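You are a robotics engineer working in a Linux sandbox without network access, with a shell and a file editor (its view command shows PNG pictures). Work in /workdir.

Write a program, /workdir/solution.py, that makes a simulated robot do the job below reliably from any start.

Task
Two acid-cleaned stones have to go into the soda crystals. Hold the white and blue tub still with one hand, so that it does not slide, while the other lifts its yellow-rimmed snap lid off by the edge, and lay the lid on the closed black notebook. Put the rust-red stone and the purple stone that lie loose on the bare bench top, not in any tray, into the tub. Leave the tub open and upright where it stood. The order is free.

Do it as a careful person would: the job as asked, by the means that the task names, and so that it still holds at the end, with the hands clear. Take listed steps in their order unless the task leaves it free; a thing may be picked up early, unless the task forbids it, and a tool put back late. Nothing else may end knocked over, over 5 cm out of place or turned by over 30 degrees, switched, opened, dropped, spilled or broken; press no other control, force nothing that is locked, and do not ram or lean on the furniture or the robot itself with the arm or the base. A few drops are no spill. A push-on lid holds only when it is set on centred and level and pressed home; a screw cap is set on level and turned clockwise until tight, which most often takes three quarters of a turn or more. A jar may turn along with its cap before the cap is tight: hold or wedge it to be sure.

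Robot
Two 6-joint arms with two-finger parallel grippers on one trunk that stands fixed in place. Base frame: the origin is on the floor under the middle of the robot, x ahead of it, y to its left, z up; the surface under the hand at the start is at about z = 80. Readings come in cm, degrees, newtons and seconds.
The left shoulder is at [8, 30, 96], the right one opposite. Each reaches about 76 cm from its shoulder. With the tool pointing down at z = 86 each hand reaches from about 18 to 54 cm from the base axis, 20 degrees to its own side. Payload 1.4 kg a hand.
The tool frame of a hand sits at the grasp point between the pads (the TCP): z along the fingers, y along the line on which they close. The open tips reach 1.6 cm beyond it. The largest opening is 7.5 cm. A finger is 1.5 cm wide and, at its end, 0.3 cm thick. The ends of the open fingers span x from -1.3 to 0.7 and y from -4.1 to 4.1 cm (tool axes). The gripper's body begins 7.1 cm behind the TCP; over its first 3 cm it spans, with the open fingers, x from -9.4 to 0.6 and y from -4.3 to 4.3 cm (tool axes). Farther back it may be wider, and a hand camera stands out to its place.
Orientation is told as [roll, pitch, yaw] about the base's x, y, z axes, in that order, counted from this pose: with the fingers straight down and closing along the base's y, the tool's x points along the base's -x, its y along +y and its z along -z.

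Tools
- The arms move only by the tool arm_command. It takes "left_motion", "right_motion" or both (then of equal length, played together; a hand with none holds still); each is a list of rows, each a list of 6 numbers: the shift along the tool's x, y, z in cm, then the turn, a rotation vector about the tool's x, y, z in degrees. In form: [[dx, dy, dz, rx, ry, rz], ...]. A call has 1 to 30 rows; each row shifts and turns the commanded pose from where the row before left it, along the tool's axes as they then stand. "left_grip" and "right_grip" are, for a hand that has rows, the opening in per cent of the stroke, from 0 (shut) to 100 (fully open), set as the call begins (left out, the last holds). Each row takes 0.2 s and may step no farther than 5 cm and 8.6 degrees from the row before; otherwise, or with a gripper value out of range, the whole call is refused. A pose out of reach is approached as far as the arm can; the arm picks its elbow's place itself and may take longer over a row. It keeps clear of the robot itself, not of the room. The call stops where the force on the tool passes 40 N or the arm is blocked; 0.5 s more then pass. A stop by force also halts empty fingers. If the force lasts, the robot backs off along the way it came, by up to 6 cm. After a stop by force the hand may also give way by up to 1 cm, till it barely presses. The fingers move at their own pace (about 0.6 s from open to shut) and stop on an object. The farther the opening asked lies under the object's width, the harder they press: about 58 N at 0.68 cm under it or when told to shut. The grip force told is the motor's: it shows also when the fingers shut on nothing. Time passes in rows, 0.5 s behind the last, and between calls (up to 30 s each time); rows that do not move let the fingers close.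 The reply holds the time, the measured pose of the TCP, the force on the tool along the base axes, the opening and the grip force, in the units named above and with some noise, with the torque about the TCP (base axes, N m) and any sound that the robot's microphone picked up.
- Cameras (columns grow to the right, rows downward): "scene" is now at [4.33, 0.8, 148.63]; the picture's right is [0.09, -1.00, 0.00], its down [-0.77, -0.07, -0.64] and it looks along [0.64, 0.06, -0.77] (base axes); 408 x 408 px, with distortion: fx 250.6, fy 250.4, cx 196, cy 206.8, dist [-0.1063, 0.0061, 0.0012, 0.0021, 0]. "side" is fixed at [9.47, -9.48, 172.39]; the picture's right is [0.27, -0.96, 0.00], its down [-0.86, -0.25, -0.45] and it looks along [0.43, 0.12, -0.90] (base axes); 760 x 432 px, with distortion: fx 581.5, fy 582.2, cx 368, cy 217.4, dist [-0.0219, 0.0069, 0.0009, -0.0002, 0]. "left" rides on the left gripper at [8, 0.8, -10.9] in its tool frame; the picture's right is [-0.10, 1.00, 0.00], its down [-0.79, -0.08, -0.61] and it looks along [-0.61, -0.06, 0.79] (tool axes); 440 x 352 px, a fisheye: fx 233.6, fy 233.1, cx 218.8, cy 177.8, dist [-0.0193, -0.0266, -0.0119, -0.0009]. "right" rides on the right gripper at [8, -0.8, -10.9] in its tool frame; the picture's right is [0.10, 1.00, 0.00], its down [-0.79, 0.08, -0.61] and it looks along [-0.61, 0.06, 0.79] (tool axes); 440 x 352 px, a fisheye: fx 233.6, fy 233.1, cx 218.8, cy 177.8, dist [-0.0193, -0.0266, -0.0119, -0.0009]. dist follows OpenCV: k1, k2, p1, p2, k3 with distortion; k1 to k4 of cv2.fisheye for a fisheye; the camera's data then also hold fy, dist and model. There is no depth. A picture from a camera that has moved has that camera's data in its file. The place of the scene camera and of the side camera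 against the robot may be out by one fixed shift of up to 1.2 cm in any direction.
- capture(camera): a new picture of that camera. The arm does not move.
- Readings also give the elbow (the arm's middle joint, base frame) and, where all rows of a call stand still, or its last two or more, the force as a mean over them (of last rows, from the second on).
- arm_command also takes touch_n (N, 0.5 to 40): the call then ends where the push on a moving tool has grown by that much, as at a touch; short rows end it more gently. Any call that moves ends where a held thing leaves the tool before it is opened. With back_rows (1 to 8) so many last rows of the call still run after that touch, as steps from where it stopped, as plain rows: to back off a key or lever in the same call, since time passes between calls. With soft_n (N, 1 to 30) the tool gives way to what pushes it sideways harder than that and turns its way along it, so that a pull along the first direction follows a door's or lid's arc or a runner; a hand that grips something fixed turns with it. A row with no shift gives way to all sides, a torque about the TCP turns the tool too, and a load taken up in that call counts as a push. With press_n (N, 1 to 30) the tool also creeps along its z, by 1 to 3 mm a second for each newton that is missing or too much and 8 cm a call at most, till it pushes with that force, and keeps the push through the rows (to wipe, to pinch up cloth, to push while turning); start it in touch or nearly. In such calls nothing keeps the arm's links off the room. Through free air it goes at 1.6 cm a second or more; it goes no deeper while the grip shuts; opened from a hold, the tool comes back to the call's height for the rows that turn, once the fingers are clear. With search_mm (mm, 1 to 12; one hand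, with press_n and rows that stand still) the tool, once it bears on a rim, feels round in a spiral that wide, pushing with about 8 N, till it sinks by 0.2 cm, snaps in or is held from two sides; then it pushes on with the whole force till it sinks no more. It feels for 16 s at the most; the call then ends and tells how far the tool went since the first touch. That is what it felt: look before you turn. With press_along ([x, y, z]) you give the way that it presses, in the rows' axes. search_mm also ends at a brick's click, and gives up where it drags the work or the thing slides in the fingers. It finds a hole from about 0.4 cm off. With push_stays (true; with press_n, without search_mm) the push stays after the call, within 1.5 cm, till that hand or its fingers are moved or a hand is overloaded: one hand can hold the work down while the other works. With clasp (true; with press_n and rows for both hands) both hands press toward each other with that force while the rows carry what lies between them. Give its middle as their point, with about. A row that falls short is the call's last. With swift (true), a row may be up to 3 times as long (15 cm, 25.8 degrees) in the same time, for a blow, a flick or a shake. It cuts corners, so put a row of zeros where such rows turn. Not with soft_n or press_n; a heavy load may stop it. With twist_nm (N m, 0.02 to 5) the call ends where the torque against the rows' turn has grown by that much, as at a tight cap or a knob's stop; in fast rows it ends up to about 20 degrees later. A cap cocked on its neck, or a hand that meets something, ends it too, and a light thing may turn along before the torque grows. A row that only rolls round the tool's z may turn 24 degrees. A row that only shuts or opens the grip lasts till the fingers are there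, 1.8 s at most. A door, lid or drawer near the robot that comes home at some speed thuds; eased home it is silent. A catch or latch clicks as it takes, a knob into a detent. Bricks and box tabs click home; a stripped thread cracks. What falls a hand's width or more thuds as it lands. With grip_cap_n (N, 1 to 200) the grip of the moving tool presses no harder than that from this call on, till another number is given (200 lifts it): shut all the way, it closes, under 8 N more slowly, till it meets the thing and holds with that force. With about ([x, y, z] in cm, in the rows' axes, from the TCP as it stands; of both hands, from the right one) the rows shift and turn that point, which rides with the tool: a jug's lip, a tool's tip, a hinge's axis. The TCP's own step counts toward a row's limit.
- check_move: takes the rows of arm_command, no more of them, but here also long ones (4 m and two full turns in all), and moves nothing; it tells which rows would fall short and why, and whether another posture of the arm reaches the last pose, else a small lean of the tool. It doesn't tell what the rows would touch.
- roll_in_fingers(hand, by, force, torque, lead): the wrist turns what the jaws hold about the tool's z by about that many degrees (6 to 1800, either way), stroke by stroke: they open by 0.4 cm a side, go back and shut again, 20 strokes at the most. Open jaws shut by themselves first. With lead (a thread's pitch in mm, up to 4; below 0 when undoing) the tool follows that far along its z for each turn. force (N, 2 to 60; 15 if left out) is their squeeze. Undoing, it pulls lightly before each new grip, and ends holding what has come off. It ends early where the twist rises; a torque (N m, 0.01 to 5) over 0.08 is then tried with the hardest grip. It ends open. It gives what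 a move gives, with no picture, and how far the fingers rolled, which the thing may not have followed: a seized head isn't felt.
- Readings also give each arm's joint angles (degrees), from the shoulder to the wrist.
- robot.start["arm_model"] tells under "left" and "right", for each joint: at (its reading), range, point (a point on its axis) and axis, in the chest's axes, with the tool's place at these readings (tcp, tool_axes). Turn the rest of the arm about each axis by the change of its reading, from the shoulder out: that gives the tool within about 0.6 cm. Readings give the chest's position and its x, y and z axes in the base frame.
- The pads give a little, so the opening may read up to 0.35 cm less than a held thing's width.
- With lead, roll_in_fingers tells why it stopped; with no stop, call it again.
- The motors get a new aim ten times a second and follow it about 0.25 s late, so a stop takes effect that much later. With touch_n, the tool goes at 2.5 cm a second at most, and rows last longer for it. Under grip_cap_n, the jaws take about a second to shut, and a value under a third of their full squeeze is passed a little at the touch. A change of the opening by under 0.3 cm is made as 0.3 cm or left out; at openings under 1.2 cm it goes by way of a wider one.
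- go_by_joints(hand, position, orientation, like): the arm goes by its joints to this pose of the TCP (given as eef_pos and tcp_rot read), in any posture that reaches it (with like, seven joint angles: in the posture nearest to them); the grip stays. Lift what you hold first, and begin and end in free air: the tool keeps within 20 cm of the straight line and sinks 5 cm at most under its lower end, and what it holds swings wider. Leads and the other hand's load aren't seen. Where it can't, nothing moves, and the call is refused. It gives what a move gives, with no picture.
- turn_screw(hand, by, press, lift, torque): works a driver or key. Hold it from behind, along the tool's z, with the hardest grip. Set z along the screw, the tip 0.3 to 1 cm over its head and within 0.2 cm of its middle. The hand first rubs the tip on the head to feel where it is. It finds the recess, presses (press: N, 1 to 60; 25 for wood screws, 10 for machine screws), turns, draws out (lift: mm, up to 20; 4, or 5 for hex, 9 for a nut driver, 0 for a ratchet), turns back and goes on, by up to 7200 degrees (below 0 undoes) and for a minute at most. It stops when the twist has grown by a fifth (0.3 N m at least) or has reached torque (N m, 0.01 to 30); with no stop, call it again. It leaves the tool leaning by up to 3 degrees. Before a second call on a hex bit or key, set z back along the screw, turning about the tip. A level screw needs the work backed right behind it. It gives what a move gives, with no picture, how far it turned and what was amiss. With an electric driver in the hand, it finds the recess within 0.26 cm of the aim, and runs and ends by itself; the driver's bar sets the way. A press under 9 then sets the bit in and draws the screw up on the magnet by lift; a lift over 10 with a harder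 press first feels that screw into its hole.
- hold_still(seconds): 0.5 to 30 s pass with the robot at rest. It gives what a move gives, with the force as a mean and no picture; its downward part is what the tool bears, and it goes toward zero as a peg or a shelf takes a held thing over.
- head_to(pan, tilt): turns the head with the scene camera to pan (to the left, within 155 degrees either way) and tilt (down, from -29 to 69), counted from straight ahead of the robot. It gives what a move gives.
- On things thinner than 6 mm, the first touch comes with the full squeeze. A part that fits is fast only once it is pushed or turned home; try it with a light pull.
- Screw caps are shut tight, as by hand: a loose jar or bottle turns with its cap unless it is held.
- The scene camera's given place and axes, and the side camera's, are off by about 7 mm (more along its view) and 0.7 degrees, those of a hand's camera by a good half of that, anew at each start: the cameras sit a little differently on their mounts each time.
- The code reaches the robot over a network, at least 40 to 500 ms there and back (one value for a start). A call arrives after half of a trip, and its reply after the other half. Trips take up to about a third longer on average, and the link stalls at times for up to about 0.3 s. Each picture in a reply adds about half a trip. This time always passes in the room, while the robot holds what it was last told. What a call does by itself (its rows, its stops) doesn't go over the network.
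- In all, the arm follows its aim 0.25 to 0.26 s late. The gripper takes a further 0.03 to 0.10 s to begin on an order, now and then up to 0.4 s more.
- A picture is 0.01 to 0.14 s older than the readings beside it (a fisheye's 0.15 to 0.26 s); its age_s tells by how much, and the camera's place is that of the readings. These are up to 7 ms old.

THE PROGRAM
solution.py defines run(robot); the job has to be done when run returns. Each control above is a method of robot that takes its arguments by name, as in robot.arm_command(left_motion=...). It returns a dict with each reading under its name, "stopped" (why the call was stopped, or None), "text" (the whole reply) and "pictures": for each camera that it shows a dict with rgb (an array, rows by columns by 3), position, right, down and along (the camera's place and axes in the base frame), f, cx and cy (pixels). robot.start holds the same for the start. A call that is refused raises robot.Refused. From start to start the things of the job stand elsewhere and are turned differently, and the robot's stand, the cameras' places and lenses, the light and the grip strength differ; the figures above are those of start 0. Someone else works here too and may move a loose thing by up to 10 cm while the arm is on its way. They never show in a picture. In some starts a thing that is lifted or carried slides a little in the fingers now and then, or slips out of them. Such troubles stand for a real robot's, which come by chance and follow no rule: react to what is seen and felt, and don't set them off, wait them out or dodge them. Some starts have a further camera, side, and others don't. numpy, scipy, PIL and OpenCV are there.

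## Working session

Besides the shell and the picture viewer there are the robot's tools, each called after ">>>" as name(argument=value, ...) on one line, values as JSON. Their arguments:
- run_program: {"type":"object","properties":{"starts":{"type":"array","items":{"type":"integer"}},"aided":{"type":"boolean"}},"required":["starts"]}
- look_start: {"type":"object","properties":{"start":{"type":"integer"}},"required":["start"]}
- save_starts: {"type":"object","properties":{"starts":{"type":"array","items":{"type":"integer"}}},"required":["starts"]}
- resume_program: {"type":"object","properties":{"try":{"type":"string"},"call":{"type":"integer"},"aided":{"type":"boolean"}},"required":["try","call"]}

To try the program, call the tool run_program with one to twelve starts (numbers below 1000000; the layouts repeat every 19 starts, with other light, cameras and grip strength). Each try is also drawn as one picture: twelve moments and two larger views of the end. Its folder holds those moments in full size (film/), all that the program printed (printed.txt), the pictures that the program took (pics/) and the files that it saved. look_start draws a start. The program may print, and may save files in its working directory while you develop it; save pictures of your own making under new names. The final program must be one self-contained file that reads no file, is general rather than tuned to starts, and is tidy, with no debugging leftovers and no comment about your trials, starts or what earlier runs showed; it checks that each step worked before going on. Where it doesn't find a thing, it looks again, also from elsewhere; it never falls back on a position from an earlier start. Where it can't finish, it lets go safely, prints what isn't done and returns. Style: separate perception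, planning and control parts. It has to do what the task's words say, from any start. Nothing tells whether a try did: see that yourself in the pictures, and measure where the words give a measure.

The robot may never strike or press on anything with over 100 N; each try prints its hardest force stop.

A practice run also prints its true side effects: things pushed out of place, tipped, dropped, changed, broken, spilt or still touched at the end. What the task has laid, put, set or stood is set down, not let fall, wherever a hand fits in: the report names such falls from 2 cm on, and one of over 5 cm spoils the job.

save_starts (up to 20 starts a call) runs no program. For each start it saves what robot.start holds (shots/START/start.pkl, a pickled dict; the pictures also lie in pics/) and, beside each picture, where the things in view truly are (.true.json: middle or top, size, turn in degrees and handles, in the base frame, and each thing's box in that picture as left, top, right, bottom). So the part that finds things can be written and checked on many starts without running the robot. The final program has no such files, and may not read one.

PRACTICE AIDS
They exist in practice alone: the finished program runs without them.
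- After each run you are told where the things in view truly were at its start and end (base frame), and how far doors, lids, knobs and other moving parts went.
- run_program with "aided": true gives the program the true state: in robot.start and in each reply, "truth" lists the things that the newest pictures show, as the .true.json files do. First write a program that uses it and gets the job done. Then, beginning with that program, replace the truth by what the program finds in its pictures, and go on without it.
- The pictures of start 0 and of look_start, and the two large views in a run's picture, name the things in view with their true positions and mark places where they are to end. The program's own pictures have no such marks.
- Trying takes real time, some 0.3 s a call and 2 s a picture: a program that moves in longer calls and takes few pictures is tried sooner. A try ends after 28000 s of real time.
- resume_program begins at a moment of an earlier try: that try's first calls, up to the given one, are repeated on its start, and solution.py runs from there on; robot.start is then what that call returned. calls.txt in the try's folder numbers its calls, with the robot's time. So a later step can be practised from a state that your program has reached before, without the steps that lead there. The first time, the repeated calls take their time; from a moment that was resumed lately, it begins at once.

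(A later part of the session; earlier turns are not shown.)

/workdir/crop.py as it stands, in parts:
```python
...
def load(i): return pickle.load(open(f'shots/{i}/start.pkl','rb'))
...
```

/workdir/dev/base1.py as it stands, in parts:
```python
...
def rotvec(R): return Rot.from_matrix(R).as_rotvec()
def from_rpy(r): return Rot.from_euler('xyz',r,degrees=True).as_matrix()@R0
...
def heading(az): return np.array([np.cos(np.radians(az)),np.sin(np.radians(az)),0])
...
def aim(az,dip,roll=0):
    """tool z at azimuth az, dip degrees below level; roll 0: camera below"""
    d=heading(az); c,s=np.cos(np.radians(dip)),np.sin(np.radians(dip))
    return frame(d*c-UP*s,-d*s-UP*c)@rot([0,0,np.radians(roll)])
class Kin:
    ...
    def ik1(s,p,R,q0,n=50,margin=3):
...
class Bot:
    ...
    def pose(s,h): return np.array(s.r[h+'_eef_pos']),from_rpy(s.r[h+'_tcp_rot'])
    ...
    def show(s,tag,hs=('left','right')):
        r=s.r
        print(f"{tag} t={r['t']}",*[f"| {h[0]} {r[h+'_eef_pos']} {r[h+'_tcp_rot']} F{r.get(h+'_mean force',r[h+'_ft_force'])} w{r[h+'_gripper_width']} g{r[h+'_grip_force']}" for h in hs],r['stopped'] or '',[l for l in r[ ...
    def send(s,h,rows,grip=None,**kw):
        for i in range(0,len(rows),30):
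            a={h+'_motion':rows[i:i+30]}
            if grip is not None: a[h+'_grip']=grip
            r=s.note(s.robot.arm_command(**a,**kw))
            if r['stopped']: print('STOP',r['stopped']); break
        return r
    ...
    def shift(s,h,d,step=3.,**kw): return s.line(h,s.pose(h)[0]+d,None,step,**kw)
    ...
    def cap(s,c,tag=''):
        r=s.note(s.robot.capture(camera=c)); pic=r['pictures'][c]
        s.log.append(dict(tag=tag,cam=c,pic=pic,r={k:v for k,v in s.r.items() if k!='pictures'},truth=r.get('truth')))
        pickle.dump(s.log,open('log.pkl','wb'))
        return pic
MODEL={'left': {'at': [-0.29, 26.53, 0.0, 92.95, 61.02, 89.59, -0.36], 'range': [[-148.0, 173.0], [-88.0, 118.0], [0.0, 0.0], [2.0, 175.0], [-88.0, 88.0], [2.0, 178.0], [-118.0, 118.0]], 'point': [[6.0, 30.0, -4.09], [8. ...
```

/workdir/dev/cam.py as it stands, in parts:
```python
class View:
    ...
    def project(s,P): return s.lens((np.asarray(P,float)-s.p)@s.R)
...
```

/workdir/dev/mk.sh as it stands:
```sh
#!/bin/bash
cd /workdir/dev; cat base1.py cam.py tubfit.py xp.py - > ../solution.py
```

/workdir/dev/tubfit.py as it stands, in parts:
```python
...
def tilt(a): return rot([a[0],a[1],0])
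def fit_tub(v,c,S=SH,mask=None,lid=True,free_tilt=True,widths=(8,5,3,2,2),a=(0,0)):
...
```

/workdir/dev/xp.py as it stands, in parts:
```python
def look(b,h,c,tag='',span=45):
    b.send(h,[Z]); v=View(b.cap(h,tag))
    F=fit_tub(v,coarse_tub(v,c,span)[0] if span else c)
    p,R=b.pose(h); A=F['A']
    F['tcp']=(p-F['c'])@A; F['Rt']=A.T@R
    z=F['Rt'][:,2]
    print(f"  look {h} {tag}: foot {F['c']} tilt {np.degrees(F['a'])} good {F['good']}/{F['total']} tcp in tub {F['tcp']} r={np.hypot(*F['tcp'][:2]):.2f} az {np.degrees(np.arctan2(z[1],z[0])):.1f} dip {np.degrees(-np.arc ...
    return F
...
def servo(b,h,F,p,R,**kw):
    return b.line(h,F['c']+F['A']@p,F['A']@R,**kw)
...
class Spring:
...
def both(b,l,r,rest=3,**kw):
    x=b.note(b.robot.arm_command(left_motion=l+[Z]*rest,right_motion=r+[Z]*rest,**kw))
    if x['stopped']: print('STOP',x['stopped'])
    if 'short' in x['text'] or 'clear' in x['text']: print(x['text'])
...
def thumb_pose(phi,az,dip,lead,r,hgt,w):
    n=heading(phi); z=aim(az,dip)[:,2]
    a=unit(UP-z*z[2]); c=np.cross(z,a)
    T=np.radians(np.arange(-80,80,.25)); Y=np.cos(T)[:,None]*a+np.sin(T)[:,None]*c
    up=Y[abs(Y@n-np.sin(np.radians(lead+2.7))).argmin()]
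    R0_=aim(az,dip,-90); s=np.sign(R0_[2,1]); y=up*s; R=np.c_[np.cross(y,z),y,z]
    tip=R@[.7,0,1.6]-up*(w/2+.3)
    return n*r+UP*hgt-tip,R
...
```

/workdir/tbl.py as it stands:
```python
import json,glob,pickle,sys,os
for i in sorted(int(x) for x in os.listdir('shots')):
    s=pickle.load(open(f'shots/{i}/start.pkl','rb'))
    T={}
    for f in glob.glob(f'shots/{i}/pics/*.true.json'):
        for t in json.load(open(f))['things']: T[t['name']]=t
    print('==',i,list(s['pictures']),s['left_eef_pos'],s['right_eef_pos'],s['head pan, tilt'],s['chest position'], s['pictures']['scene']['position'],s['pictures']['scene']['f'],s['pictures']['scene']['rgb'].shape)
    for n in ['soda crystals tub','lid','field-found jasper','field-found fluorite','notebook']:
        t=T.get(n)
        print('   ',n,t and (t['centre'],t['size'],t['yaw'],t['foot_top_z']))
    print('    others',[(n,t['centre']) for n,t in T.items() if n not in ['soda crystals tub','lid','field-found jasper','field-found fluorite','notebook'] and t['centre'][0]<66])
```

View /workdir/start0/pics/000_side.png

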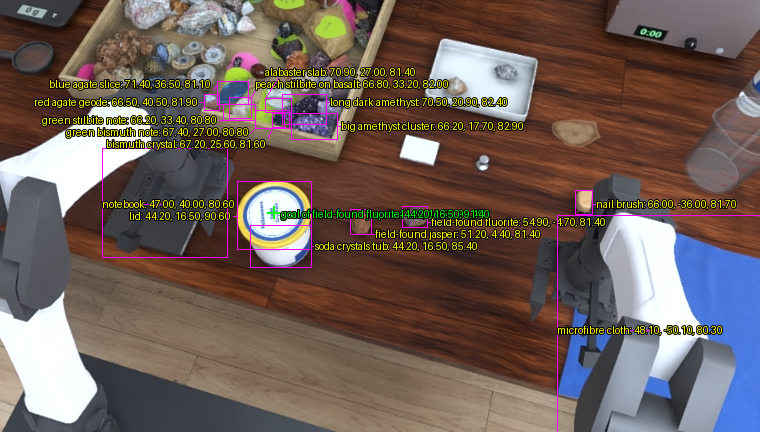

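```bash
cd /workdir; python3 tbl.py; cat runs/023_start0/printed.txt | tail -40; grep -n "def run" -A80 runs/023_start0/*.py | head -100; ls runs/023_start0
```

```text
== 0 ['scene', 'right', 'left', 'side'] [39.46, 30.07, 88.79] [39.93, -30.0, 88.43] [5.2, 50.2] [-0.01, -0.01, 96.0] [  4.33   0.8  148.63] 250.6 (408, 408, 3)
    soda crystals tub ([44.2, 16.5, 85.4], [11.0, 11.0, 10.7], 25.0, [80.0, 90.7])
    lid ([44.2, 16.5, 90.6], [11.8, 11.8, 1.0], 25.0, [90.1, 91.1])
    field-found jasper ([51.2, 4.4, 81.4], [4.8, 3.5, 2.8], -169.0, [80.0, 82.8])
    field-found fluorite ([54.9, -4.7, 81.4], [4.2, 3.6, 2.8], 132.0, [80.0, 82.8])
    notebook ([47.0, 40.0, 80.6], [15.5, 21.0, 1.3], -90.0, [80.0, 81.3])
    others [('microfibre cloth', [48.1, -50.1, 80.3])]
== 1 ['scene', 'right', 'left', 'side'] [39.78, 30.1, 88.54] [39.69, -30.3, 88.43] [5.9, 52.6] [-0.0, 0.01, 96.0] [  4.03   0.9  148.26] 233.2 (408, 408, 3)
    soda crystals tub ([63.1, 11.7, 85.4], [11.0, 11.0, 10.7], 165.0, [80.0, 90.7])
    lid ([63.1, 11.7, 90.6], [11.8, 11.8, 1.0], 165.0, [90.1, 91.1])
    field-found jasper ([53.4, -0.3, 81.4], [4.8, 3.5, 2.8], -44.0, [80.0, 82.8])
    field-found fluorite ([66.5, -15.5, 81.4], [4.2, 3.6, 2.8], -166.0, [80.0, 82.8])
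    notebook ([57.0, 40.0, 80.6], [15.5, 21.0, 1.3], -90.0, [80.0, 81.3])
    others [('microfibre cloth', [58.1, -50.1, 80.3])]
== 2 ['scene', 'right', 'left', 'side'] [39.77, 29.99, 88.45] [39.69, -30.0, 88.36] [-14.8, 46.6] [0.01, 0.01, 96.01] [  4.47  -2.4  149.21] 228.8 (408, 408, 3)
    soda crystals tub ([42.9, -0.4, 85.4], [11.0, 11.0, 10.7], 160.0, [80.0, 90.7])
    lid ([42.9, -0.4, 90.6], [11.8, 11.8, 1.0], 160.0, [90.1, 91.1])
    field-found jasper ([56.8, -21.0, 81.4], [4.8, 3.5, 2.8], -24.0, [80.0, 82.8])
    field-found fluorite ([57.6, 2.6, 81.4], [4.2, 3.6, 2.8], 76.0, [80.0, 82.8])
    notebook ([47.0, 30.0, 80.6], [15.5, 21.0, 1.3], -90.0, [80.0, 81.3])
    others []
== 3 ['scene', 'right', 'left', 'side'] [39.77, 30.09, 88.57] [39.3, -29.75, 88.42] [17.2, 64.4] [-0.02, -0.02, 96.02] [  2.1    2.08 146.65] 240.5 (408, 408, 3)
    soda crystals tub ([43.7, 14.2, 85.4], [11.0, 11.0, 10.7], 67.0, [80.0, 90.7])
    lid ([43.7, 14.2, 90.6], [11.8, 11.8, 1.0], 67.0, [90.1, 91.1])
    field-found jasper ([49.1, -1.0, 81.4], [4.8, 3.5, 2.8], 33.0, [80.0, 82.8])
    field-found fluorite ([67.0, -2.7, 81.4], [4.2, 3.6, 2.8], 14.0, [80.0, 82.8])
    notebook ([52.0, 35.0, 80.6], [15.5, 21.0, 1.3], -90.0, [80.0, 81.3])
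    others [('microfibre cloth', [53.1, -55.1, 80.3])]
== 4 ['scene', 'right', 'left', 'side'] [39.31, 29.77, 88.83] [39.76, -30.28, 88.43] [-0.5, 49.7] [0.0, -0.02, 96.0] [ 4.4300e+00 -8.0000e-02  1.4871e+02] 226.4 (408, 408, 3)
    soda crystals tub ([53.0, 16.8, 85.4], [11.0, 11.0, 10.7], -8.0, [80.0, 90.7])
    lid ([53.0, 16.8, 90.6], [11.8, 11.8, 1.0], -8.0, [90.1, 91.1])
    field-found jasper ([43.3, -9.4, 81.4], [4.8, 3.5, 2.8], 131.0, [80.0, 82.8])
    field-found fluorite ([64.4, -7.5, 81.4], [4.2, 3.6, 2.8], -88.0, [80.0, 82.8])
    notebook ([47.0, 35.0, 80.6], [15.5, 21.0, 1.3], -90.0, [80.0, 81.3])
    others [('microfibre cloth', [48.1, -55.1, 80.3]), ('small bismuth bar', [65.3, 19.9, 81.2])]
== 5 ['scene', 'right', 'left', 'side'] [39.74, 29.94, 88.51] [39.87, -30.31, 88.44] [2.8, 60.5] [-0.0, 0.0, 95.98] [  2.99   0.36 147.14] 232.6 (408, 408, 3)
    soda crystals tub ([50.1, 11.1, 85.4], [11.0, 11.0, 10.7], 61.0, [80.0, 90.7])
    lid ([50.1, 11.1, 90.6], [11.8, 11.8, 1.0], 61.0, [90.1, 91.1])
    field-found jasper ([56.7, -3.5, 81.4], [4.8, 3.5, 2.8], 47.0, [80.0, 82.8])
    field-found fluorite ([64.0, -15.4, 81.4], [4.2, 3.6, 2.8], 74.0, [80.0, 82.8])
    notebook ([52.0, 35.0, 80.6], [15.5, 21.0, 1.3], -90.0, [80.0, 81.3])
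    others [('microfibre cloth', [53.1, -55.1, 80.3])]
== 6 ['scene', 'right', 'left', 'side'] [39.91, 29.95, 88.47] [39.63, -30.15, 88.41] [10.2, 50.9] [-0.02, 0.0, 96.0] [  4.15   1.57 148.54] 245.5 (408, 408, 3)
    soda crystals tub ([64.0, 15.7, 85.4], [11.0, 11.0, 10.7], 73.0, [80.0, 90.7])
    lid ([64.0, 15.7, 90.6], [11.8, 11.8, 1.0], 73.0, [90.1, 91.1])
    field-found jasper ([58.4, 1.6, 81.4], [4.8, 3.5, 2.8], 88.0, [80.0, 82.8])
    field-found fluorite ([68.9, -12.8, 81.4], [4.2, 3.6, 2.8], 9.0, [80.0, 82.8])
    notebook ([57.0, 35.0, 80.6], [15.5, 21.0, 1.3], -90.0, [80.0, 81.3])
    others [('microfibre cloth', [58.1, -55.1, 80.3])]
== 7 ['scene', 'right', 'left', 'side'] [39.81, 29.92, 88.54] [39.71, -29.71, 88.43] [-5.6, 55.4] [0.01, -0.01, 96.0] [  3.67  -0.81 147.85] 258.9 (408, 408, 3)
    soda crystals tub ([39.9, 8.7, 85.4], [11.0, 11.0, 10.7], 110.0, [80.0, 90.7])
    lid ([39.9, 8.7, 90.6], [11.8, 11.8, 1.0], 110.0, [90.1, 91.1])
    field-found jasper ([39.1, -8.9, 81.4], [4.8, 3.5, 2.8], -33.0, [80.0, 82.8])
    field-found fluorite ([46.1, -4.0, 81.4], [4.2, 3.6, 2.8], -136.0, [80.0, 82.8])
    notebook ([47.0, 40.0, 80.6], [15.5, 21.0, 1.3], -90.0, [80.0, 81.3])
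    others [('microfibre cloth', [48.1, -50.1, 80.3])]
== 8 ['scene', 'right', 'left', 'side'] [39.77, 29.95, 88.5] [39.77, -30.02, 88.41] [-15.7, 44.7] [0.01, 0.0, 95.99] [  4.62  -2.59 149.52] 258.0 (408, 408, 3)
    soda crystals tub ([49.1, 3.1, 85.4], [11.0, 11.0, 10.7], -16.0, [80.0, 90.7])
    lid ([49.1, 3.1, 90.6], [11.8, 11.8, 1.0], -16.0, [90.1, 91.1])
    field-found jasper ([47.5, -15.0, 81.4], [4.8, 3.5, 2.8], 105.0, [80.0, 82.8])
    field-found fluorite ([68.7, -11.7, 81.4], [4.2, 3.6, 2.8], 174.0, [80.0, 82.8])
    notebook ([52.0, 35.0, 80.6], [15.5, 21.0, 1.3], -90.0, [80.0, 81.3])
    others [('microfibre cloth', [53.1, -55.1, 80.3])]
== 9 ['scene', 'right', 'left', 'side'] [30.59, 29.8, 88.58] [39.95, -30.0, 88.59] [19.2, 63.1] [-0.01, -0.0, 95.99] [  2.22   2.37 146.81] 234.0 (408, 408, 3)
    soda crystals tub ([45.1, 21.9, 85.4], [11.0, 11.0, 10.7], 98.0, [80.0, 90.7])
    lid ([45.1, 21.9, 90.6], [11.8, 11.8, 1.0], 98.0, [90.1, 91.1])
    field-found jasper ([54.9, 7.0, 81.4], [4.8, 3.5, 2.8], 76.0, [80.0, 82.8])
    field-found fluorite ([62.6, -11.4, 81.4], [4.2, 3.6, 2.8], 26.0, [80.0, 82.8])
    notebook ([52.0, 40.0, 80.6], [15.5, 21.0, 1.3], -90.0, [80.0, 81.3])
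    others [('microfibre cloth', [53.1, -50.1, 80.3])]
== 10 ['scene', 'right', 'left', 'side'] [39.45, 30.02, 89.39] [39.67, -30.05, 88.48] [4.5, 63.2] [-0.01, 0.01, 96.0] [  2.57   0.57 146.79] 226.9 (408, 408, 3)
    soda crystals tub ([50.5, 13.0, 85.4], [11.0, 11.0, 10.7], 133.0, [80.0, 90.7])
    lid ([50.5, 13.0, 90.6], [11.8, 11.8, 1.0], 133.0, [90.1, 91.1])
    field-found jasper ([55.6, -19.7, 81.4], [4.8, 3.5, 2.8], -109.0, [80.0, 82.8])
    field-found fluorite ([54.9, -7.2, 81.4], [4.2, 3.6, 2.8], 121.0, [80.0, 82.8])
    notebook ([52.0, 30.0, 80.6], [15.5, 21.0, 1.3], -90.0, [80.0, 81.3])
    others [('microfibre cloth', [53.1, -60.1, 80.3])]
== 11 ['scene', 'right', 'left', 'side'] [39.68, 30.04, 88.52] [39.63, -30.29, 88.44] [13.6, 50.6] [-0.01, -0.0, 96.01] [  4.07   2.11 148.58] 226.3 (408, 408, 3)
    soda crystals tub ([43.7, 12.3, 85.4], [11.0, 11.0, 10.7], 16.0, [80.0, 90.7])
    lid ([43.7, 12.3, 90.6], [11.8, 11.8, 1.0], 16.0, [90.1, 91.1])
    field-found jasper ([48.4, -4.9, 81.4], [4.8, 3.5, 2.8], 146.0, [80.0, 82.8])
    field-found fluorite ([61.6, 9.1, 81.4], [4.2, 3.6, 2.8], 29.0, [80.0, 82.8])
    notebook ([52.0, 40.0, 80.6], [15.5, 21.0, 1.3], -90.0, [80.0, 81.3])
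    others [('microfibre cloth', [53.1, -50.1, 80.3])]
== 12 ['scene', 'right', 'left', 'side'] [39.93, 29.91, 89.69] [39.81, -30.02, 88.51] [5.5, 48.4] [-0.0, -0.01, 95.99] [  4.54   0.88 148.93] 229.0 (408, 408, 3)
    soda crystals tub ([44.1, 16.7, 85.4], [11.0, 11.0, 10.7], 76.0, [80.0, 90.7])
    lid ([44.1, 16.7, 90.6], [11.8, 11.8, 1.0], 76.0, [90.1, 91.1])
    field-found jasper ([37.5, -9.1, 81.4], [4.8, 3.5, 2.8], -104.0, [80.0, 82.8])
    field-found fluorite ([52.9, -5.7, 81.4], [4.2, 3.6, 2.8], 117.0, [80.0, 82.8])
    notebook ([47.0, 35.0, 80.6], [15.5, 21.0, 1.3], -90.0, [80.0, 81.3])
    others [('microfibre cloth', [48.1, -55.1, 80.3]), ('small bismuth bar', [65.3, 19.9, 81.2])]
== 13 ['scene', 'right', 'left', 'side'] [39.47, 30.29, 88.77] [39.62, -30.19, 88.39] [11.6, 61.7] [-0.0, 0.0, 96.01] [  2.67   1.49 146.98] 232.3 (408, 408, 3)
    soda crystals tub ([46.9, -0.1, 85.4], [11.0, 11.0, 10.7], -171.0, [80.0, 90.7])
    lid ([46.9, -0.1, 90.6], [11.8, 11.8, 1.0], -171.0, [90.1, 91.1])
    field-found jasper ([58.6, -0.6, 81.4], [4.8, 3.5, 2.8], 86.0, [80.0, 82.8])
    field-found fluorite ([67.3, -2.0, 81.4], [4.2, 3.6, 2.8], -122.0, [80.0, 82.8])
    notebook ([52.0, 35.0, 80.6], [15.5, 21.0, 1.3], -90.0, [80.0, 81.3])
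    others [('microfibre cloth', [53.1, -55.1, 80.3])]
== 14 ['scene', 'right', 'left', 'side'] [39.84, 30.0, 88.54] [39.42, -30.07, 88.48] [2.3, 63.6] [-0.01, -0.0, 96.01] [  2.53   0.28 146.74] 251.3 (408, 408, 3)
    soda crystals tub ([43.0, 12.3, 85.4], [11.0, 11.0, 10.7], -30.0, [80.0, 90.7])
    lid ([43.0, 12.3, 90.6], [11.8, 11.8, 1.0], -30.0, [90.1, 91.1])
    field-found jasper ([56.7, -13.6, 81.4], [4.8, 3.5, 2.8], -64.0, [80.0, 82.8])
    field-found fluorite ([55.1, -1.2, 81.4], [4.2, 3.6, 2.8], 47.0, [80.0, 82.8])
    notebook ([52.0, 35.0, 80.6], [15.5, 21.0, 1.3], -90.0, [80.0, 81.3])
    others [('microfibre cloth', [53.1, -55.1, 80.3])]
== 15 ['scene', 'right', 'left', 'side'] [39.65, 29.95, 88.43] [39.71, -30.27, 88.36] [1.7, 45.7] [0.01, 0.01, 96.01] [  4.88   0.28 149.36] 250.0 (408, 408, 3)
    soda crystals tub ([55.7, 6.6, 85.4], [11.0, 11.0, 10.7], -178.0, [80.0, 90.7])
    lid ([55.7, 6.6, 90.6], [11.8, 11.8, 1.0], -178.0, [90.1, 91.1])
    field-found jasper ([58.2, -5.6, 81.4], [4.8, 3.5, 2.8], 172.0, [80.0, 82.8])
    field-found fluorite ([62.9, -13.7, 81.4], [4.2, 3.6, 2.8], -168.0, [80.0, 82.8])
    notebook ([52.0, 30.0, 80.6], [15.5, 21.0, 1.3], -90.0, [80.0, 81.3])
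    others [('microfibre cloth', [53.1, -60.1, 80.3])]
== 16 ['scene', 'right', 'left', 'side'] [39.74, 29.75, 88.41] [39.81, -30.23, 88.34] [-5.2, 59.9] [-0.01, 0.0, 96.02] [  3.05  -0.7  147.22] 245.7 (408, 408, 3)
    soda crystals tub ([43.9, 0.2, 85.4], [11.0, 11.0, 10.7], 39.0, [80.0, 90.7])
    lid ([43.9, 0.2, 90.6], [11.8, 11.8, 1.0], 39.0, [90.1, 91.1])
    field-found jasper ([48.9, -12.2, 81.4], [4.8, 3.5, 2.8], -157.0, [80.0, 82.8])
    field-found fluorite ([62.3, -3.4, 81.4], [4.2, 3.6, 2.8], 168.0, [80.0, 82.8])
    notebook ([47.0, 30.0, 80.6], [15.5, 21.0, 1.3], -90.0, [80.0, 81.3])
    others [('small bismuth bar', [65.3, 14.9, 81.2]), ('microfibre cloth', [48.1, -60.1, 80.3])]
== 17 ['scene', 'right', 'left', 'side'] [39.74, 30.19, 88.5] [39.4, -29.94, 88.4] [2.8, 49.8] [0.01, 0.0, 95.99] [  4.41   0.43 148.7 ] 245.0 (408, 408, 3)
    soda crystals tub ([42.3, 13.0, 85.4], [11.0, 11.0, 10.7], 176.0, [80.0, 90.7])
    lid ([42.3, 13.0, 90.6], [11.8, 11.8, 1.0], 176.0, [90.1, 91.1])
    field-found jasper ([46.5, -10.2, 81.4], [4.8, 3.5, 2.8], -144.0, [80.0, 82.8])
    field-found fluorite ([64.1, -12.4, 81.4], [4.2, 3.6, 2.8], 164.0, [80.0, 82.8])
    notebook ([52.0, 35.0, 80.6], [15.5, 21.0, 1.3], -90.0, [80.0, 81.3])
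    others [('microfibre cloth', [53.1, -55.1, 80.3])]
== 18 ['scene', 'right', 'left', 'side'] [39.65, 29.9, 88.47] [39.36, -29.76, 88.41] [19.3, 52.5] [-0.01, -0.0, 96.0] [  3.6    2.88 148.29] 249.4 (408, 408, 3)
    soda crystals tub ([56.3, 14.1, 85.4], [11.0, 11.0, 10.7], 68.0, [80.0, 90.7])
    lid ([56.3, 14.1, 90.6], [11.8, 11.8, 1.0], 68.0, [90.1, 91.1])
    field-found jasper ([54.2, 0.4, 81.4], [4.8, 3.5, 2.8], 60.0, [80.0, 82.8])
    field-found fluorite ([62.7, -3.9, 81.4], [4.2, 3.6, 2.8], -20.0, [80.0, 82.8])
    notebook ([52.0, 40.0, 80.6], [15.5, 21.0, 1.3], -90.0, [80.0, 81.3])
    others [('microfibre cloth', [53.1, -50.1, 80.3])]
  look right : foot [44.76 17.58 81.96] tilt [ 2.99 -3.63] good 98/124 tcp in tub [-0.66 -5.71  7.09] r=5.75 az 90.8 dip 28.7
  look right : foot [44.81 17.6  81.92] tilt [ 3.01 -3.54] good 96/123 tcp in tub [ 0.19 -5.52  8.47] r=5.52 az 89.5 dip 26.3
  look right : foot [44.63 17.77 81.87] tilt [ 2.94 -3.55] good 93/123 tcp in tub [ 0.23 -5.43  8.66] r=5.44 az 89.8 dip 25.9
  look left : foot [44.8  16.09 79.19] tilt [-0.48  0.69] good 129/144 tcp in tub [-5.01  7.37 10.65] r=8.91 az -62.5 dip 20.6
  look left : foot [44.55 15.76 79.59] tilt [-0.86  0.88] good 129/143 tcp in tub [-1.39  9.07 11.08] r=9.18 az -71.5 dip 20.5
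  look left : foot [45.01 15.19 79.54] tilt [-0.75  0.77] good 125/143 tcp in tub [-1.65  7.98 10.84] r=8.15 az -72.2 dip 20.1
  look left : foot [45.16 15.07 79.44] tilt [-0.64  0.94] good 128/142 tcp in tub [-1.48  6.79 11.38] r=6.95 az -72.0 dip 19.6
start t=61.8 | l [43.87, 21.99, 90.77] [-70.7, 0.8, 17.9] F[3.23, 3.59, -1.4] w2.23 g0.7 | r [44.36, 11.81, 90.23] [-9.0, -66.8, 98.0] F[-2.25, -2.31, -0.59] w7.5 g0.1  
  truth  ('soda', [44.8, 16.0, 85.4], 0, 26.0) ('lid', [44.8, 16.0, 90.6], 0, 26.0)
shut t=66.5 | l [43.84, 21.81, 91.12] [-71.6, 0.9, 18.0] F[2.14, 6.05, -0.73] w0.96 g58.2 | r [44.45, 11.85, 90.36] [-8.6, -66.8, 97.5] F[-1.86, -6.35, -0.16] w7.5 g0.3  
  truth  ('soda', [45.0, 15.9, 85.5], 2, 26.0) ('lid', [45.0, 15.7, 90.8], 2, 26.0)
P9 t=69.3 | l [43.83, 21.73, 91.42] [-72.1, 0.8, 17.8] F[2.46, 10.53, 0.06] w0.93 g57.4 | r [44.34, 11.98, 90.41] [-8.6, -66.9, 97.7] F[0.64, -10.06, 0.49] w7.5 g0.0  
  truth  ('soda', [45.0, 16.0, 85.7], 4, 26.0) ('lid', [45.1, 15.7, 90.9], 4, 26.0)
P15 t=72.1 | l [43.79, 21.6, 91.67] [-72.4, 0.9, 17.4] F[-2.53, 10.7, 1.28] w0.9 g58.0 | r [44.24, 12.16, 90.42] [-8.5, -67.1, 97.8] F[0.28, -14.71, 1.7] w7.5 g0.1  
  truth  ('soda', [44.9, 16.1, 85.8], 6, 26.0) ('lid', [45.0, 15.6, 91.0], 6, 26.0)
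P20 t=74.9 | l [43.77, 21.5, 91.78] [-72.7, 0.9, 17.3] F[-2.33, 16.25, 1.47] w0.9 g58.0 | r [44.14, 12.32, 90.51] [-8.7, -67.4, 98.2] F[2.33, -18.54, 1.15] w7.5 g0.0  
  truth  ('soda', [44.9, 16.2, 85.8], 6, 26.0) ('lid', [45.0, 15.6, 91.0], 6, 26.0)
P25 t=77.6 | l [43.72, 21.43, 91.84] [-72.8, 0.9, 17.1] F[-2.75, 18.88, 1.63] w0.9 g57.4 | r [44.09, 12.48, 90.56] [-8.8, -67.5, 98.5] F[3.42, -23.1, 1.9] w7.5 g0.2  
  truth  ('soda', [44.9, 16.2, 85.8], 6, 26.0) ('lid', [45.0, 15.6, 91.1], 6, 26.0)
F0 t=80.4 | l [43.77, 21.38, 92.05] [-73.5, 0.7, 17.0] F[-0.65, 22.93, 0.51] w0.9 g57.8 | r [44.09, 12.43, 90.52] [-8.3, -67.5, 98.1] F[4.87, -22.67, 3.48] w7.5 g0.4  
  truth  ('soda', [44.8, 16.2, 85.9], 8, 26.0) ('lid', [45.0, 15.5, 91.1], 8, 26.0)
F3 t=83.2 | l [43.72, 21.25, 92.55] [-74.7, 0.5, 16.6] F[-1.09, 20.94, -1.84] w0.84 g58.0 | r [43.96, 12.35, 90.38] [-7.5, -67.4, 97.4] F[3.7, -23.03, 2.84] w7.5 g0.1  
  truth  ('soda', [44.7, 16.4, 86.1], 11, 26.0) ('lid', [44.9, 15.4, 91.3], 11, 26.0)
STOP stopped in row 6 (left hand): the held thing left the tool; the commanded pose is now the measured one
F6 t=86.0 | l [41.6, 17.54, 96.84] [-85.3, 7.0, 8.9] F[-2.11, 5.65, 1.71] w0.0 g39.6 | r [38.9, 14.6, 86.7] [6.4, -63.7, 89.2] F[4.15, -8.21, -3.15] w7.5 g0.0 stopped in row 6 (left hand): the held thing left the tool; the commanded pose is now the measured one ['heard: pop']
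  truth  ('soda', [39.3, 23.1, 87.0], 38, 23.0) ('lid', [40.9, 16.0, 91.8], 88, 10.0)
  truth end ('soda', [39.3, 23.1, 87.0], 38, 23.0) ('lid', [40.9, 16.0, 91.8], 88, 10.0)
259:def run(robot):
260-    b=Bot(robot)
261-    b.shift('right',-heading(90)*1.5); b.shift('right',UP*2.6)
262-    F=look(b,'right',np.array([44.4,17.8,81.9]),span=0)
263-    for r in (5.6,4.9):
264-        servo(b,'right',F,-heading(90)*r+UP*8.3,aim(90,26)); F=look(b,'right',F['c'],span=0)
265-    G=look(b,'left',np.array([44.68,15.9,79.14]),span=0)
266-    for r in (7.5,6.2,5.7):
267-        p,R=pinch_pose(100,-72,20,r,9.7,2.2)
268-        servo(b,'left',G,p,R,grip=30); G=look(b,'left',G['c'],span=0)
269-    b.send('left',[Z]*2); b.show('start'); tr(b,'','right')
270-    L,Rr=Spring(b,'left'),Spring(b,'right'); d=heading(97)
271-    both(b,L.rows(-d*4),Rr.rows(d*4)); b.send('left',[Z]*4,grip=0); b.show('shut'); tr(b,'','left')
272-    for P in (9,15,20,25):
273-        both(b,L.rows(-d*P-UP*P*.1),Rr.rows(d*P-UP*P*.15)); b.show(f'P{P}'); tr(b,'','left')
274-    for Fl in (0,3,6,9,12):
275-        both(b,L.rows(-d*P+UP*Fl),Rr.rows(d*P-UP*(4+Fl/3))); b.show(f'F{Fl}'); tr(b,'','left')
276-        if b.truth['lid']['tilt']>12: break
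277-    tr(b,'end')
calls.txt
film
film.png
log.pkl
pics
printed.txt
solution.py
```

```bash
cd /workdir/dev; cat > t5.py <<'E'
exec(open('base1.py').read())
K={h:Kin(MODEL[h]) for h in MODEL}
tubs=[(39.9,8.7),(42.9,-.4),(45.1,21.9),(44.2,16.5),(53,16.8),(49,3),(55.7,6.6),(64,15.7),(63.1,11.7)]
def ik(h,p,R):
    best=None
    for g in [[j1,40,110,j4,j5,r] for j1 in (0,) for j4 in (-50,) for j5 in (40,140) for r in (90,-90)]:
        q,e=K[h].ik1(p,R,g,n=60,margin=2)
        if e<.1: return q
for h,sg in (('left',1),('right',-1)):
  for roll in (-90,90):
    print(h,'roll',roll)
    for t in tubs:
        s=f'{t}'.ljust(14)
        for az in (0,20,35,50,65,80):
            phi=sg*100 if h=='left' else -80
            p=np.r_[t,89.5]+heading(phi)*5.5
            md=None
            for dip in (-10,-5,0,5,10,15,20,30):
                R=aim(-sg*az,dip,roll); q=ik(h,p-1.6*R[:,2],R)
                if q is not None: md=dip;break
            s+=f' az{-sg*az}:{md}'.ljust(11)
        print(s)
E
python3 t5.py
```

```text
left roll -90
(39.9, 8.7)    az0:15     az-20:15   az-35:15   az-50:10   az-65:5    az-80:5   
(42.9, -0.4)   az0:10     az-20:15   az-35:10   az-50:10   az-65:5    az-80:0   
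(45.1, 21.9)   az0:15     az-20:10   az-35:10   az-50:5    az-65:5    az-80:20  
(44.2, 16.5)   az0:15     az-20:15   az-35:10   az-50:5    az-65:5    az-80:10  
(53, 16.8)     az0:10     az-20:10   az-35:5    az-50:0    az-65:0    az-80:10  
(49, 3)        az0:10     az-20:10   az-35:10   az-50:5    az-65:0    az-80:0   
(55.7, 6.6)    az0:5      az-20:5    az-35:5    az-50:0    az-65:-5   az-80:0   
(64, 15.7)     az0:0      az-20:-5   az-35:-5   az-50:-10  az-65:-5   az-80:None
(63.1, 11.7)   az0:0      az-20:0    az-35:-5   az-50:-5   az-65:-5   az-80:0   
left roll 90
(39.9, 8.7)    az0:10     az-20:15   az-35:15   az-50:15   az-65:10   az-80:None
(42.9, -0.4)   az0:5      az-20:10   az-35:10   az-50:15   az-65:10   az-80:5   
(45.1, 21.9)   az0:15     az-20:15   az-35:15   az-50:10   az-65:None az-80:None
(44.2, 16.5)   az0:15     az-20:15   az-35:15   az-50:10   az-65:5    az-80:None
(53, 16.8)     az0:10     az-20:10   az-35:10   az-50:5    az-65:5    az-80:None
(49, 3)        az0:5      az-20:10   az-35:10   az-50:10   az-65:5    az-80:5   
(55.7, 6.6)    az0:0      az-20:5    az-35:5    az-50:5    az-65:0    az-80:0   
(64, 15.7)     az0:0      az-20:0    az-35:0    az-50:0    az-65:0    az-80:None
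(63.1, 11.7)   az0:-5     az-20:0    az-35:0    az-50:0    az-65:0    az-80:0   
right roll -90
(39.9, 8.7)    az0:0      az20:5     az35:5     az50:10    az65:10    az80:5    
(42.9, -0.4)   az0:5      az20:10    az35:10    az50:10    az65:10    az80:5    
(45.1, 21.9)   az0:-10    az20:-10   az35:-10   az50:-5    az65:-5    az80:-5   
(44.2, 16.5)   az0:-5     az20:-5    az35:0     az50:0     az65:0     az80:0    
(53, 16.8)     az0:-10    az20:-10   az35:-10   az50:-10   az65:-5    az80:-10  
(49, 3)        az0:0      az20:5     az35:5     az50:5     az65:5     az80:0    
(55.7, 6.6)    az0:-10    az20:-5    az35:-5    az50:0     az65:-5    az80:-5   
(64, 15.7)     az0:0      az20:-10   az35:-10   az50:-10   az65:-10   az80:-10  
(63.1, 11.7)   az0:-10    az20:-10   az35:-10   az50:-10   az65:-10   az80:-10  
right roll 90
(39.9, 8.7)    az0:5      az20:10    az35:10    az50:10    az65:5     az80:0    
(42.9, -0.4)   az0:10     az20:10    az35:10    az50:10    az65:5     az80:0    
(45.1, 21.9)   az0:-5     az20:-5    az35:-5    az50:-5    az65:-10   az80:-10  
(44.2, 16.5)   az0:0      az20:0     az35:0     az50:0     az65:-5    az80:-5   
(53, 16.8)     az0:-10    az20:-5    az35:-10   az50:-10   az65:-10   az80:-10  
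(49, 3)        az0:5      az20:5     az35:5     az50:0     az65:0     az80:-5   
(55.7, 6.6)    az0:-5     az20:0     az35:-5    az50:-5    az65:-10   az80:-10  
(64, 15.7)     az0:-10    az20:-10   az35:-10   az50:-10   az65:-10   az80:None 
(63.1, 11.7)   az0:-10    az20:-10   az35:-10   az50:-10   az65:-10   az80:None 
```

```bash
cd /workdir/dev; cat > t6.py <<'E'
exec(open('base1.py').read()); exec(open('cam.py').read())
rows=[]
for st in range(0,8):
    S=pickle.load(open(f'../shots/{st}/start.pkl','rb')); row=[]
    for h in ('left','right'):
        v=View(S['pictures'][h]); p=np.array(S[h+'_eef_pos']); R=from_rpy(S[h+'_tcp_rot'])
        print(st,h,(v.p-p)@R,np.degrees(rotvec(R.T@v.R)),v.f,v.c,v.k)
        for s in (-1,1):
            P=np.array([[.7,s*3.75,1.6],[.7,s*4.05,1.6],[-.8,s*3.75,1.6],[.7,s*3.75,-2]])
            uv=v.project(p+P@R.T); c=np.round(uv[0]).astype(int)
            im=v.rgb[c[1]-20:c[1]+30,c[0]-25:c[0]+25,::-1].astype(float); im=np.clip(255*(im/255)**.55,0,255).astype(np.uint8)
            im=cv2.resize(im,None,fx=4,fy=4,interpolation=cv2.INTER_CUBIC)
            for q in uv: cv2.circle(im,tuple(np.round((q-c+[25,20]+.5)*4-.5).astype(int).tolist()),2,(0,255,0),-1)
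            row.append(im)
    rows.append(np.hstack(row))
cv2.imwrite('../v/a.png',np.hstack([np.vstack(rows[:4]),np.vstack(rows[4:])]))
E
python3 t6.py
```

```text
0 left [  7.97   0.97 -10.97] [-28.43 -31.27  91.71] [233.6 233.1] [218.8 177.8] [-0.02 -0.03 -0.01 -0.  ]
0 right [  8.02  -0.87 -10.95] [-30.6  -27.66  81.04] [233.6 233.1] [218.8 177.8] [-0.02 -0.03 -0.01 -0.  ]
1 left [  7.95   1.   -11.01] [-28.41 -31.39  91.71] [233.6 233.1] [218.8 177.8] [-0.02 -0.03 -0.01 -0.  ]
1 right [  8.03  -0.9  -10.96] [-30.55 -27.77  81.06] [233.6 233.1] [218.8 177.8] [-0.02 -0.03 -0.01 -0.  ]
2 left [  7.97   0.98 -11.  ] [-28.33 -31.49  91.83] [233.6 233.1] [218.8 177.8] [-0.02 -0.03 -0.01 -0.  ]
2 right [  8.04  -0.89 -10.97] [-30.41 -27.83  81.19] [233.6 233.1] [218.8 177.8] [-0.02 -0.03 -0.01 -0.  ]
3 left [  7.98   0.94 -10.97] [-28.43 -31.48  91.75] [233.6 233.1] [218.8 177.8] [-0.02 -0.03 -0.01 -0.  ]
3 right [  8.    -0.9  -10.93] [-30.55 -27.77  81.11] [233.6 233.1] [218.8 177.8] [-0.02 -0.03 -0.01 -0.  ]
4 left [  7.94   0.95 -10.97] [-28.56 -31.33  91.66] [233.6 233.1] [218.8 177.8] [-0.02 -0.03 -0.01 -0.  ]
4 right [  8.01  -0.9  -10.94] [-30.62 -27.73  81.07] [233.6 233.1] [218.8 177.8] [-0.02 -0.03 -0.01 -0.  ]
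5 left [  7.98   0.94 -10.97] [-28.39 -31.41  91.83] [233.6 233.1] [218.8 177.8] [-0.02 -0.03 -0.01 -0.  ]
5 right [  8.04  -0.89 -10.95] [-30.5  -27.77  81.1 ] [233.6 233.1] [218.8 177.8] [-0.02 -0.03 -0.01 -0.  ]
6 left [  7.96   0.94 -10.97] [-28.46 -31.35  91.75] [233.6 233.1] [218.8 177.8] [-0.02 -0.03 -0.01 -0.  ]
6 right [  8.02  -0.89 -10.95] [-30.48 -27.72  81.12] [233.6 233.1] [218.8 177.8] [-0.02 -0.03 -0.01 -0.  ]
7 left [  7.96   0.97 -11.01] [-28.47 -31.43  91.82] [233.6 233.1] [218.8 177.8] [-0.02 -0.03 -0.01 -0.  ]
7 right [  7.83  -0.89 -10.72] [-30.54 -27.75  81.16] [233.6 233.1] [218.8 177.8] [-0.02 -0.03 -0.01 -0.  ]
```

View /workdir/v/a.png

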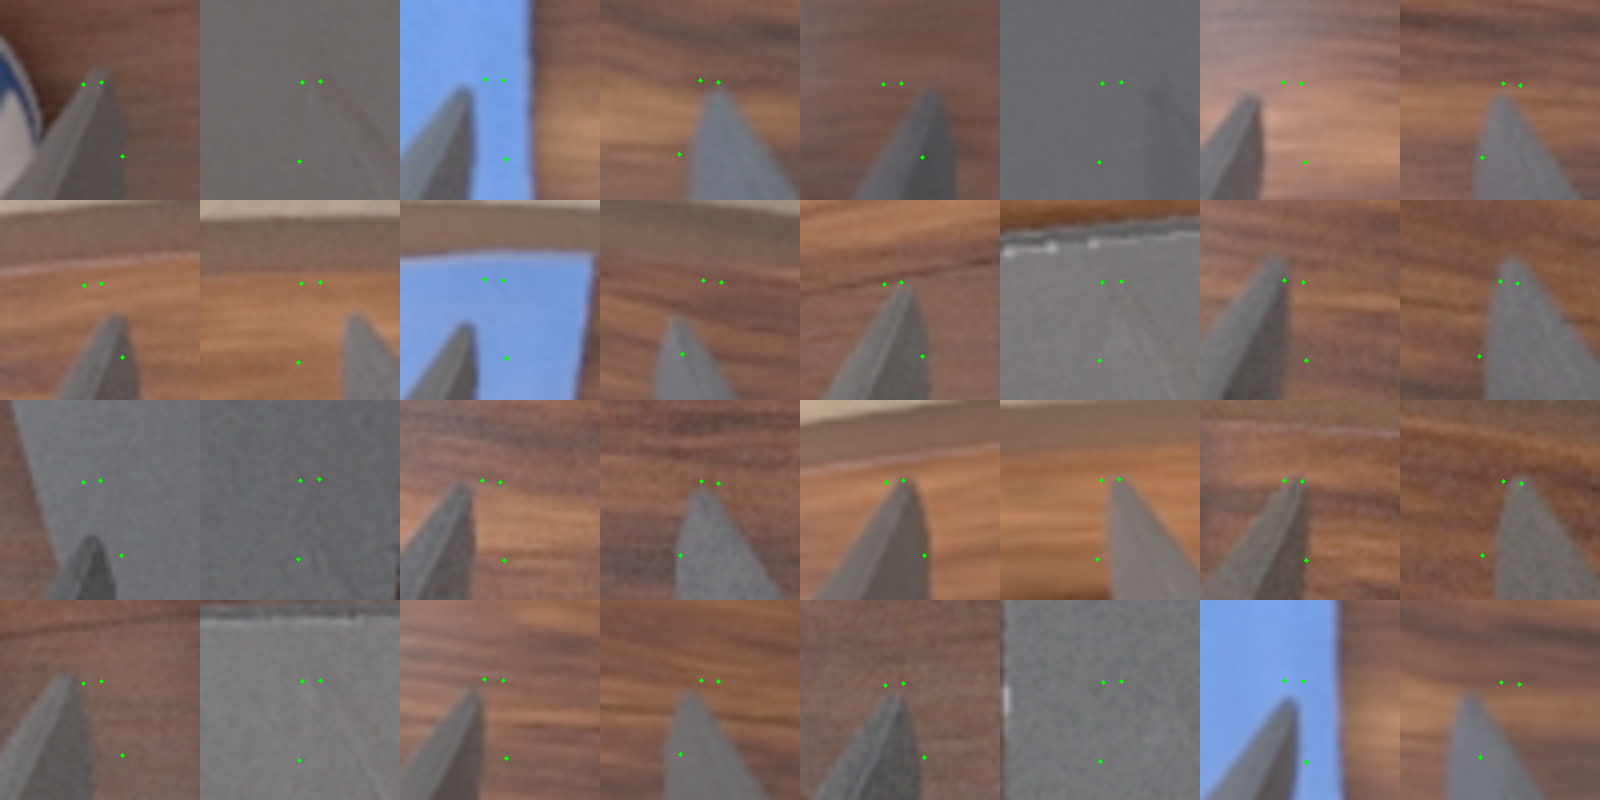

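```bash
cd /workdir; cat >> dev/xp.py <<'E'
def look2(b,h,F,tag='',w=None):
    b.send(h,[Z]); v=View(b.cap(h,tag)); best=None
    for a in (F['a'],F['a']+[.06,0],F['a']-[.06,0],F['a']+[0,.06],F['a']-[0,.06]):
        top=F['c']+F['A'][:,2]*9
        G=fit_tub(v,top-tilt(a)[:,2]*9,a=a)
        if G and (best is None or G['good']>best['good']): best=G
        if best and best['good']>.85*best['total']: break
    F=best; p,R=b.pose(h); A=F['A']
    F['tcp']=(p-F['c'])@A; F['Rt']=A.T@R; z=F['Rt'][:,2]
    s=f"  {h} {tag}: foot {F['c']} tilt {np.degrees(F['a'])} {F['good']}/{F['total']} tcp {F['tcp']} r={np.hypot(*F['tcp'][:2]):.2f} az {np.degrees(np.arctan2(z[1],z[0])):.1f} dip {np.degrees(-np.arcsin(z[2])):.1f}"
    if h=='left':
        w=b.r['left_gripper_width']; R=F['Rt']; up=R[:,1]*np.sign(R[2,1])
        for sg in (-1,1):
            t=F['tcp']+R@[.7,0,1.6]+sg*up*(w/2+.3); s+=f" | phi {np.degrees(np.arctan2(t[1],t[0])):.0f} gap {np.hypot(*t[:2])-5-.05*t[2]:.2f} h {t[2]:.2f}"
            if sg<0: F['tip']=t; F['phi']=np.degrees(np.arctan2(t[1],t[0])); F['lead']=np.degrees(np.arcsin(up@heading(F['phi'])))-2.7
        s+=f" lead {F['lead']:.1f}"
    T=b.truth.get('soda crystals tub'); L=b.truth.get('lid')
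    print(s,'T',T and (T['centre'],T['tilt']),L and (L['centre'][2],L['tilt']))
    return F
E
dev/mk.sh <<'E'
def run(robot):
    b=Bot(robot)
    b.shift('right',-heading(90)*1.5); b.shift('right',UP*2.6)
    F=look(b,'right',np.array([44.4,17.8,81.9]),span=0)
    for r in (5.6,5.2):
        servo(b,'right',F,-heading(90)*r+UP*8.8,aim(90,22)); F=look2(b,'right',F)
    G=look(b,'left',np.array([44.68,15.9,79.14]),span=0)
    for r in (7.5,6.3,5.8):
        p,R=thumb_pose(92,-58,8,5,r,9.1,0.)
        servo(b,'left',G,p,R,grip=2); G=look2(b,'left',G)
    b.show('start')
    L,Rr=Spring(b,'left'),Spring(b,'right'); d=heading(92)
    for P in (4,9,15):
        both(b,L.rows(-d*P),Rr.rows(d*P-UP*P*.1)); b.show(f'P{P}'); G=look2(b,'left',G)
E
```

```text
(no output)
```

>>> resume_program(try="007_start0", call=36, aided=true)

```text
start 0: the program ran to its end; ended at 74 s after 30 calls; force stops 0; side effects: soda tub is still touched; soda tub/cap is still touched; picture: runs/026_start0/film.png
truly, at the start (base frame, cm): soda crystals tub middle [44.2, 16.5, 85.4], turned 25.0 degrees; field-found jasper middle [51.2, 4.4, 81.4], turned -169.0 degrees; field-found fluorite middle [54.9, -4.7, 81.4], turned 132.0 degrees; lid middle [44.2, 16.5, 90.6], turned 25.0 degrees; notebook middle [47.0, 40.0, 80.6], turned -90.0 degrees; microfibre cloth middle [48.1, -50.1, 80.3], its own corners [[31.5, -33.1, 80.3], [31.3, -65.5, 80.4], [63.6, -66.3, 80.3], [63.8, -34.0, 80.5]], 100% lying open; nail brush middle [66.0, -36.0, 81.7], turned -80.0 degrees; green stilbite note middle [66.2, 33.4, 80.8], its own corners [[64.0, 36.4, 80.8], [63.9, 30.6, 80.8], [69.1, 31.7, 80.8], [68.8, 35.5, 80.8]], 100% lying open; peach stilbite on basalt middle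 [66.8, 33.2, 82.0], turned -90.0 degrees; green bismuth note middle [67.4, 27.0, 80.8], its own corners [[65.1, 29.3, 80.9], [64.6, 25.1, 80.8], [69.8, 24.3, 80.8], [69.6, 29.8, 80.8]], 100% lying open; bismuth crystal middle [67.2, 25.6, 81.6], turned -90.0 degrees; red agate geode middle [66.5, 40.5, 81.9], turned -90.0 degrees; big amethyst cluster middle [66.2, 17.7, 82.9], turned -90.0 degrees; alabaster slab middle [70.9, 27.0, 81.4], turned -90.0 degrees; long dark amethyst middle [70.5, 20.9, 82.4], turned -90.0 degrees; blue agate slice middle [71.4, 36.5, 81.1], turned -90.0 degrees
truly, at the end (base frame, cm): soda crystals tub middle [44.2, 16.4, 85.4], turned 27.0 degrees; field-found jasper middle [51.2, 4.4, 81.4], turned -169.0 degrees; field-found fluorite middle [54.9, -4.7, 81.4], turned 132.0 degrees; lid middle [44.2, 16.4, 90.6], turned 27.0 degrees; notebook middle [47.0, 40.0, 80.6], turned -90.0 degrees; big amethyst cluster middle [66.2, 17.7, 82.9], turned -90.0 degrees; bismuth crystal middle [67.2, 25.6, 81.6], turned -90.0 degrees; green bismuth note middle [67.4, 27.0, 80.8], its own corners [[65.1, 29.3, 80.9], [64.6, 25.1, 80.8], [69.8, 24.3, 80.8], [69.6, 29.8, 80.8]], 100% lying open; green stilbite note middle [66.2, 33.4, 80.8], its own corners [[64.0, 36.4, 80.8], [63.9, 30.6, 80.8], [69.1, 31.7, 80.8], [68.8, 35.5, 80.8]], 100% lying open; peach stilbite on basalt middle [66.8, 33.2, 82.0], turned -90.0 degrees; pale amethyst middle [70.9, 15.9, 82.9], turned -90.0 degrees; long dark amethyst middle [70.5, 20.9, 82.4], turned -90.0 degrees; alabaster slab middle [70.9, 27.0, 81.4], turned -90.0 degrees; porcelain streak plate middle [69.0, -2.0, 80.3], turned -90.0 degrees; red agate geode middle [66.5, 40.5, 81.9], turned -90.0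 degrees; green magnesite note middle [72.3, 28.1, 80.8], its own corners [[69.3, 30.3, 80.9], [70.0, 25.6, 80.8], [74.0, 24.8, 80.8], [74.9, 30.7, 80.8]], 100% lying open
  look right : foot [44.76 17.58 81.96] tilt [ 2.99 -3.63] good 98/124 tcp in tub [-0.66 -5.71  7.09] r=5.75 az 90.8 dip 28.7
  right : foot [44.8  17.59 81.86] tilt [ 2.72 -3.41] 95/123 tcp [ 0.31 -5.53  9.02] r=5.54 az 89.7 dip 22.1 T ([44.3, 16.8, 85.4], 0) (90.6, 0)
  right : foot [44.7  17.7  81.83] tilt [ 2.82 -3.33] 92/123 tcp [ 0.23 -5.44  9.16] r=5.44 az 90.0 dip 21.8 T ([44.3, 16.8, 85.4], 0) (90.6, 0)
  look left : foot [44.8  16.09 79.19] tilt [-0.48  0.69] good 128/144 tcp in tub [-5.01  7.37 10.65] r=8.91 az -62.5 dip 20.6
  left : foot [45.2  16.09 79.25] tilt [-0.42  0.73] 130/142 tcp [-0.44  9.48  9.49] r=9.49 az -57.8 dip 7.9 | phi 92 gap 2.26 h 9.31 | phi 90 gap 2.33 h 9.89 lead 4.9 T ([44.3, 16.8, 85.4], 0) (90.6, 0)
  left : foot [45.16 15.94 79.18] tilt [-0.33  0.78] 138/140 tcp [-0.5   8.38  9.49] r=8.39 az -58.1 dip 7.3 | phi 93 gap 1.16 h 9.33 | phi 90 gap 1.23 h 9.90 lead 5.2 T ([44.3, 16.8, 85.4], 0) (90.6, 0)
  left : foot [45.18 15.9  79.19] tilt [-0.27  0.76] 137/141 tcp [-0.41  7.59  9.17] r=7.60 az -58.1 dip 7.9 | phi 92 gap 0.39 h 8.99 | phi 89 gap 0.46 h 9.57 lead 5.0 T ([44.3, 16.7, 85.4], 0) (90.6, 0)
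start t=61.3 | l [44.89, 23.54, 88.33] [-80.8, 29.2, 36.3] F[1.09, 1.77, 1.34] w0.06 g0.0 | r [44.41, 11.82, 90.71] [-11.3, -70.7, 100.7] F[2.22, 1.59, -0.35] w7.5 g0.0  
P4 t=64.1 | l [44.78, 23.23, 88.29] [-80.6, 29.7, 36.1] F[0.55, 1.42, -0.21] w0.06 g0.1 | r [43.92, 12.25, 90.87] [-11.4, -71.4, 101.7] F[1.94, -1.04, -1.29] w7.5 g0.0  
  left : foot [45.23 15.6  79.17] tilt [-0.29  0.71] 135/140 tcp [-0.56  7.58  9.15] r=7.60 az -58.5 dip 8.0 | phi 94 gap 0.38 h 8.98 | phi 91 gap 0.44 h 9.55 lead 4.1 T ([44.4, 16.5, 85.4], 0) (90.6, 0)
P9 t=68.0 | l [44.72, 23.11, 88.31] [-80.7, 29.8, 35.8] F[0.96, 7.23, 0.09] w0.06 g0.1 | r [43.82, 12.42, 90.89] [-11.8, -71.6, 102.3] F[1.68, -5.17, -0.59] w7.5 g0.2  
  left : foot [45.13 15.49 79.21] tilt [-0.35  0.7 ] 137/142 tcp [-0.53  7.57  9.14] r=7.59 az -58.7 dip 8.0 | phi 94 gap 0.37 h 8.98 | phi 90 gap 0.43 h 9.55 lead 4.2 T ([44.3, 16.5, 85.4], 0) (90.6, 0)
P15 t=71.9 | l [44.62, 22.96, 88.31] [-80.8, 30.3, 35.4] F[0.65, 12.9, 0.01] w0.06 g0.0 | r [43.66, 12.55, 90.93] [-12.1, -71.8, 102.9] F[1.26, -11.36, -0.22] w7.5 g0.2  
  left : foot [45.02 15.35 79.24] tilt [-0.38  0.59] 135/140 tcp [-0.49  7.55  9.12] r=7.56 az -59.2 dip 8.0 | phi 93 gap 0.35 h 8.96 | phi 90 gap 0.41 h 9.53 lead 4.4 T ([44.2, 16.4, 85.4], 0) (90.6, 0)
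```

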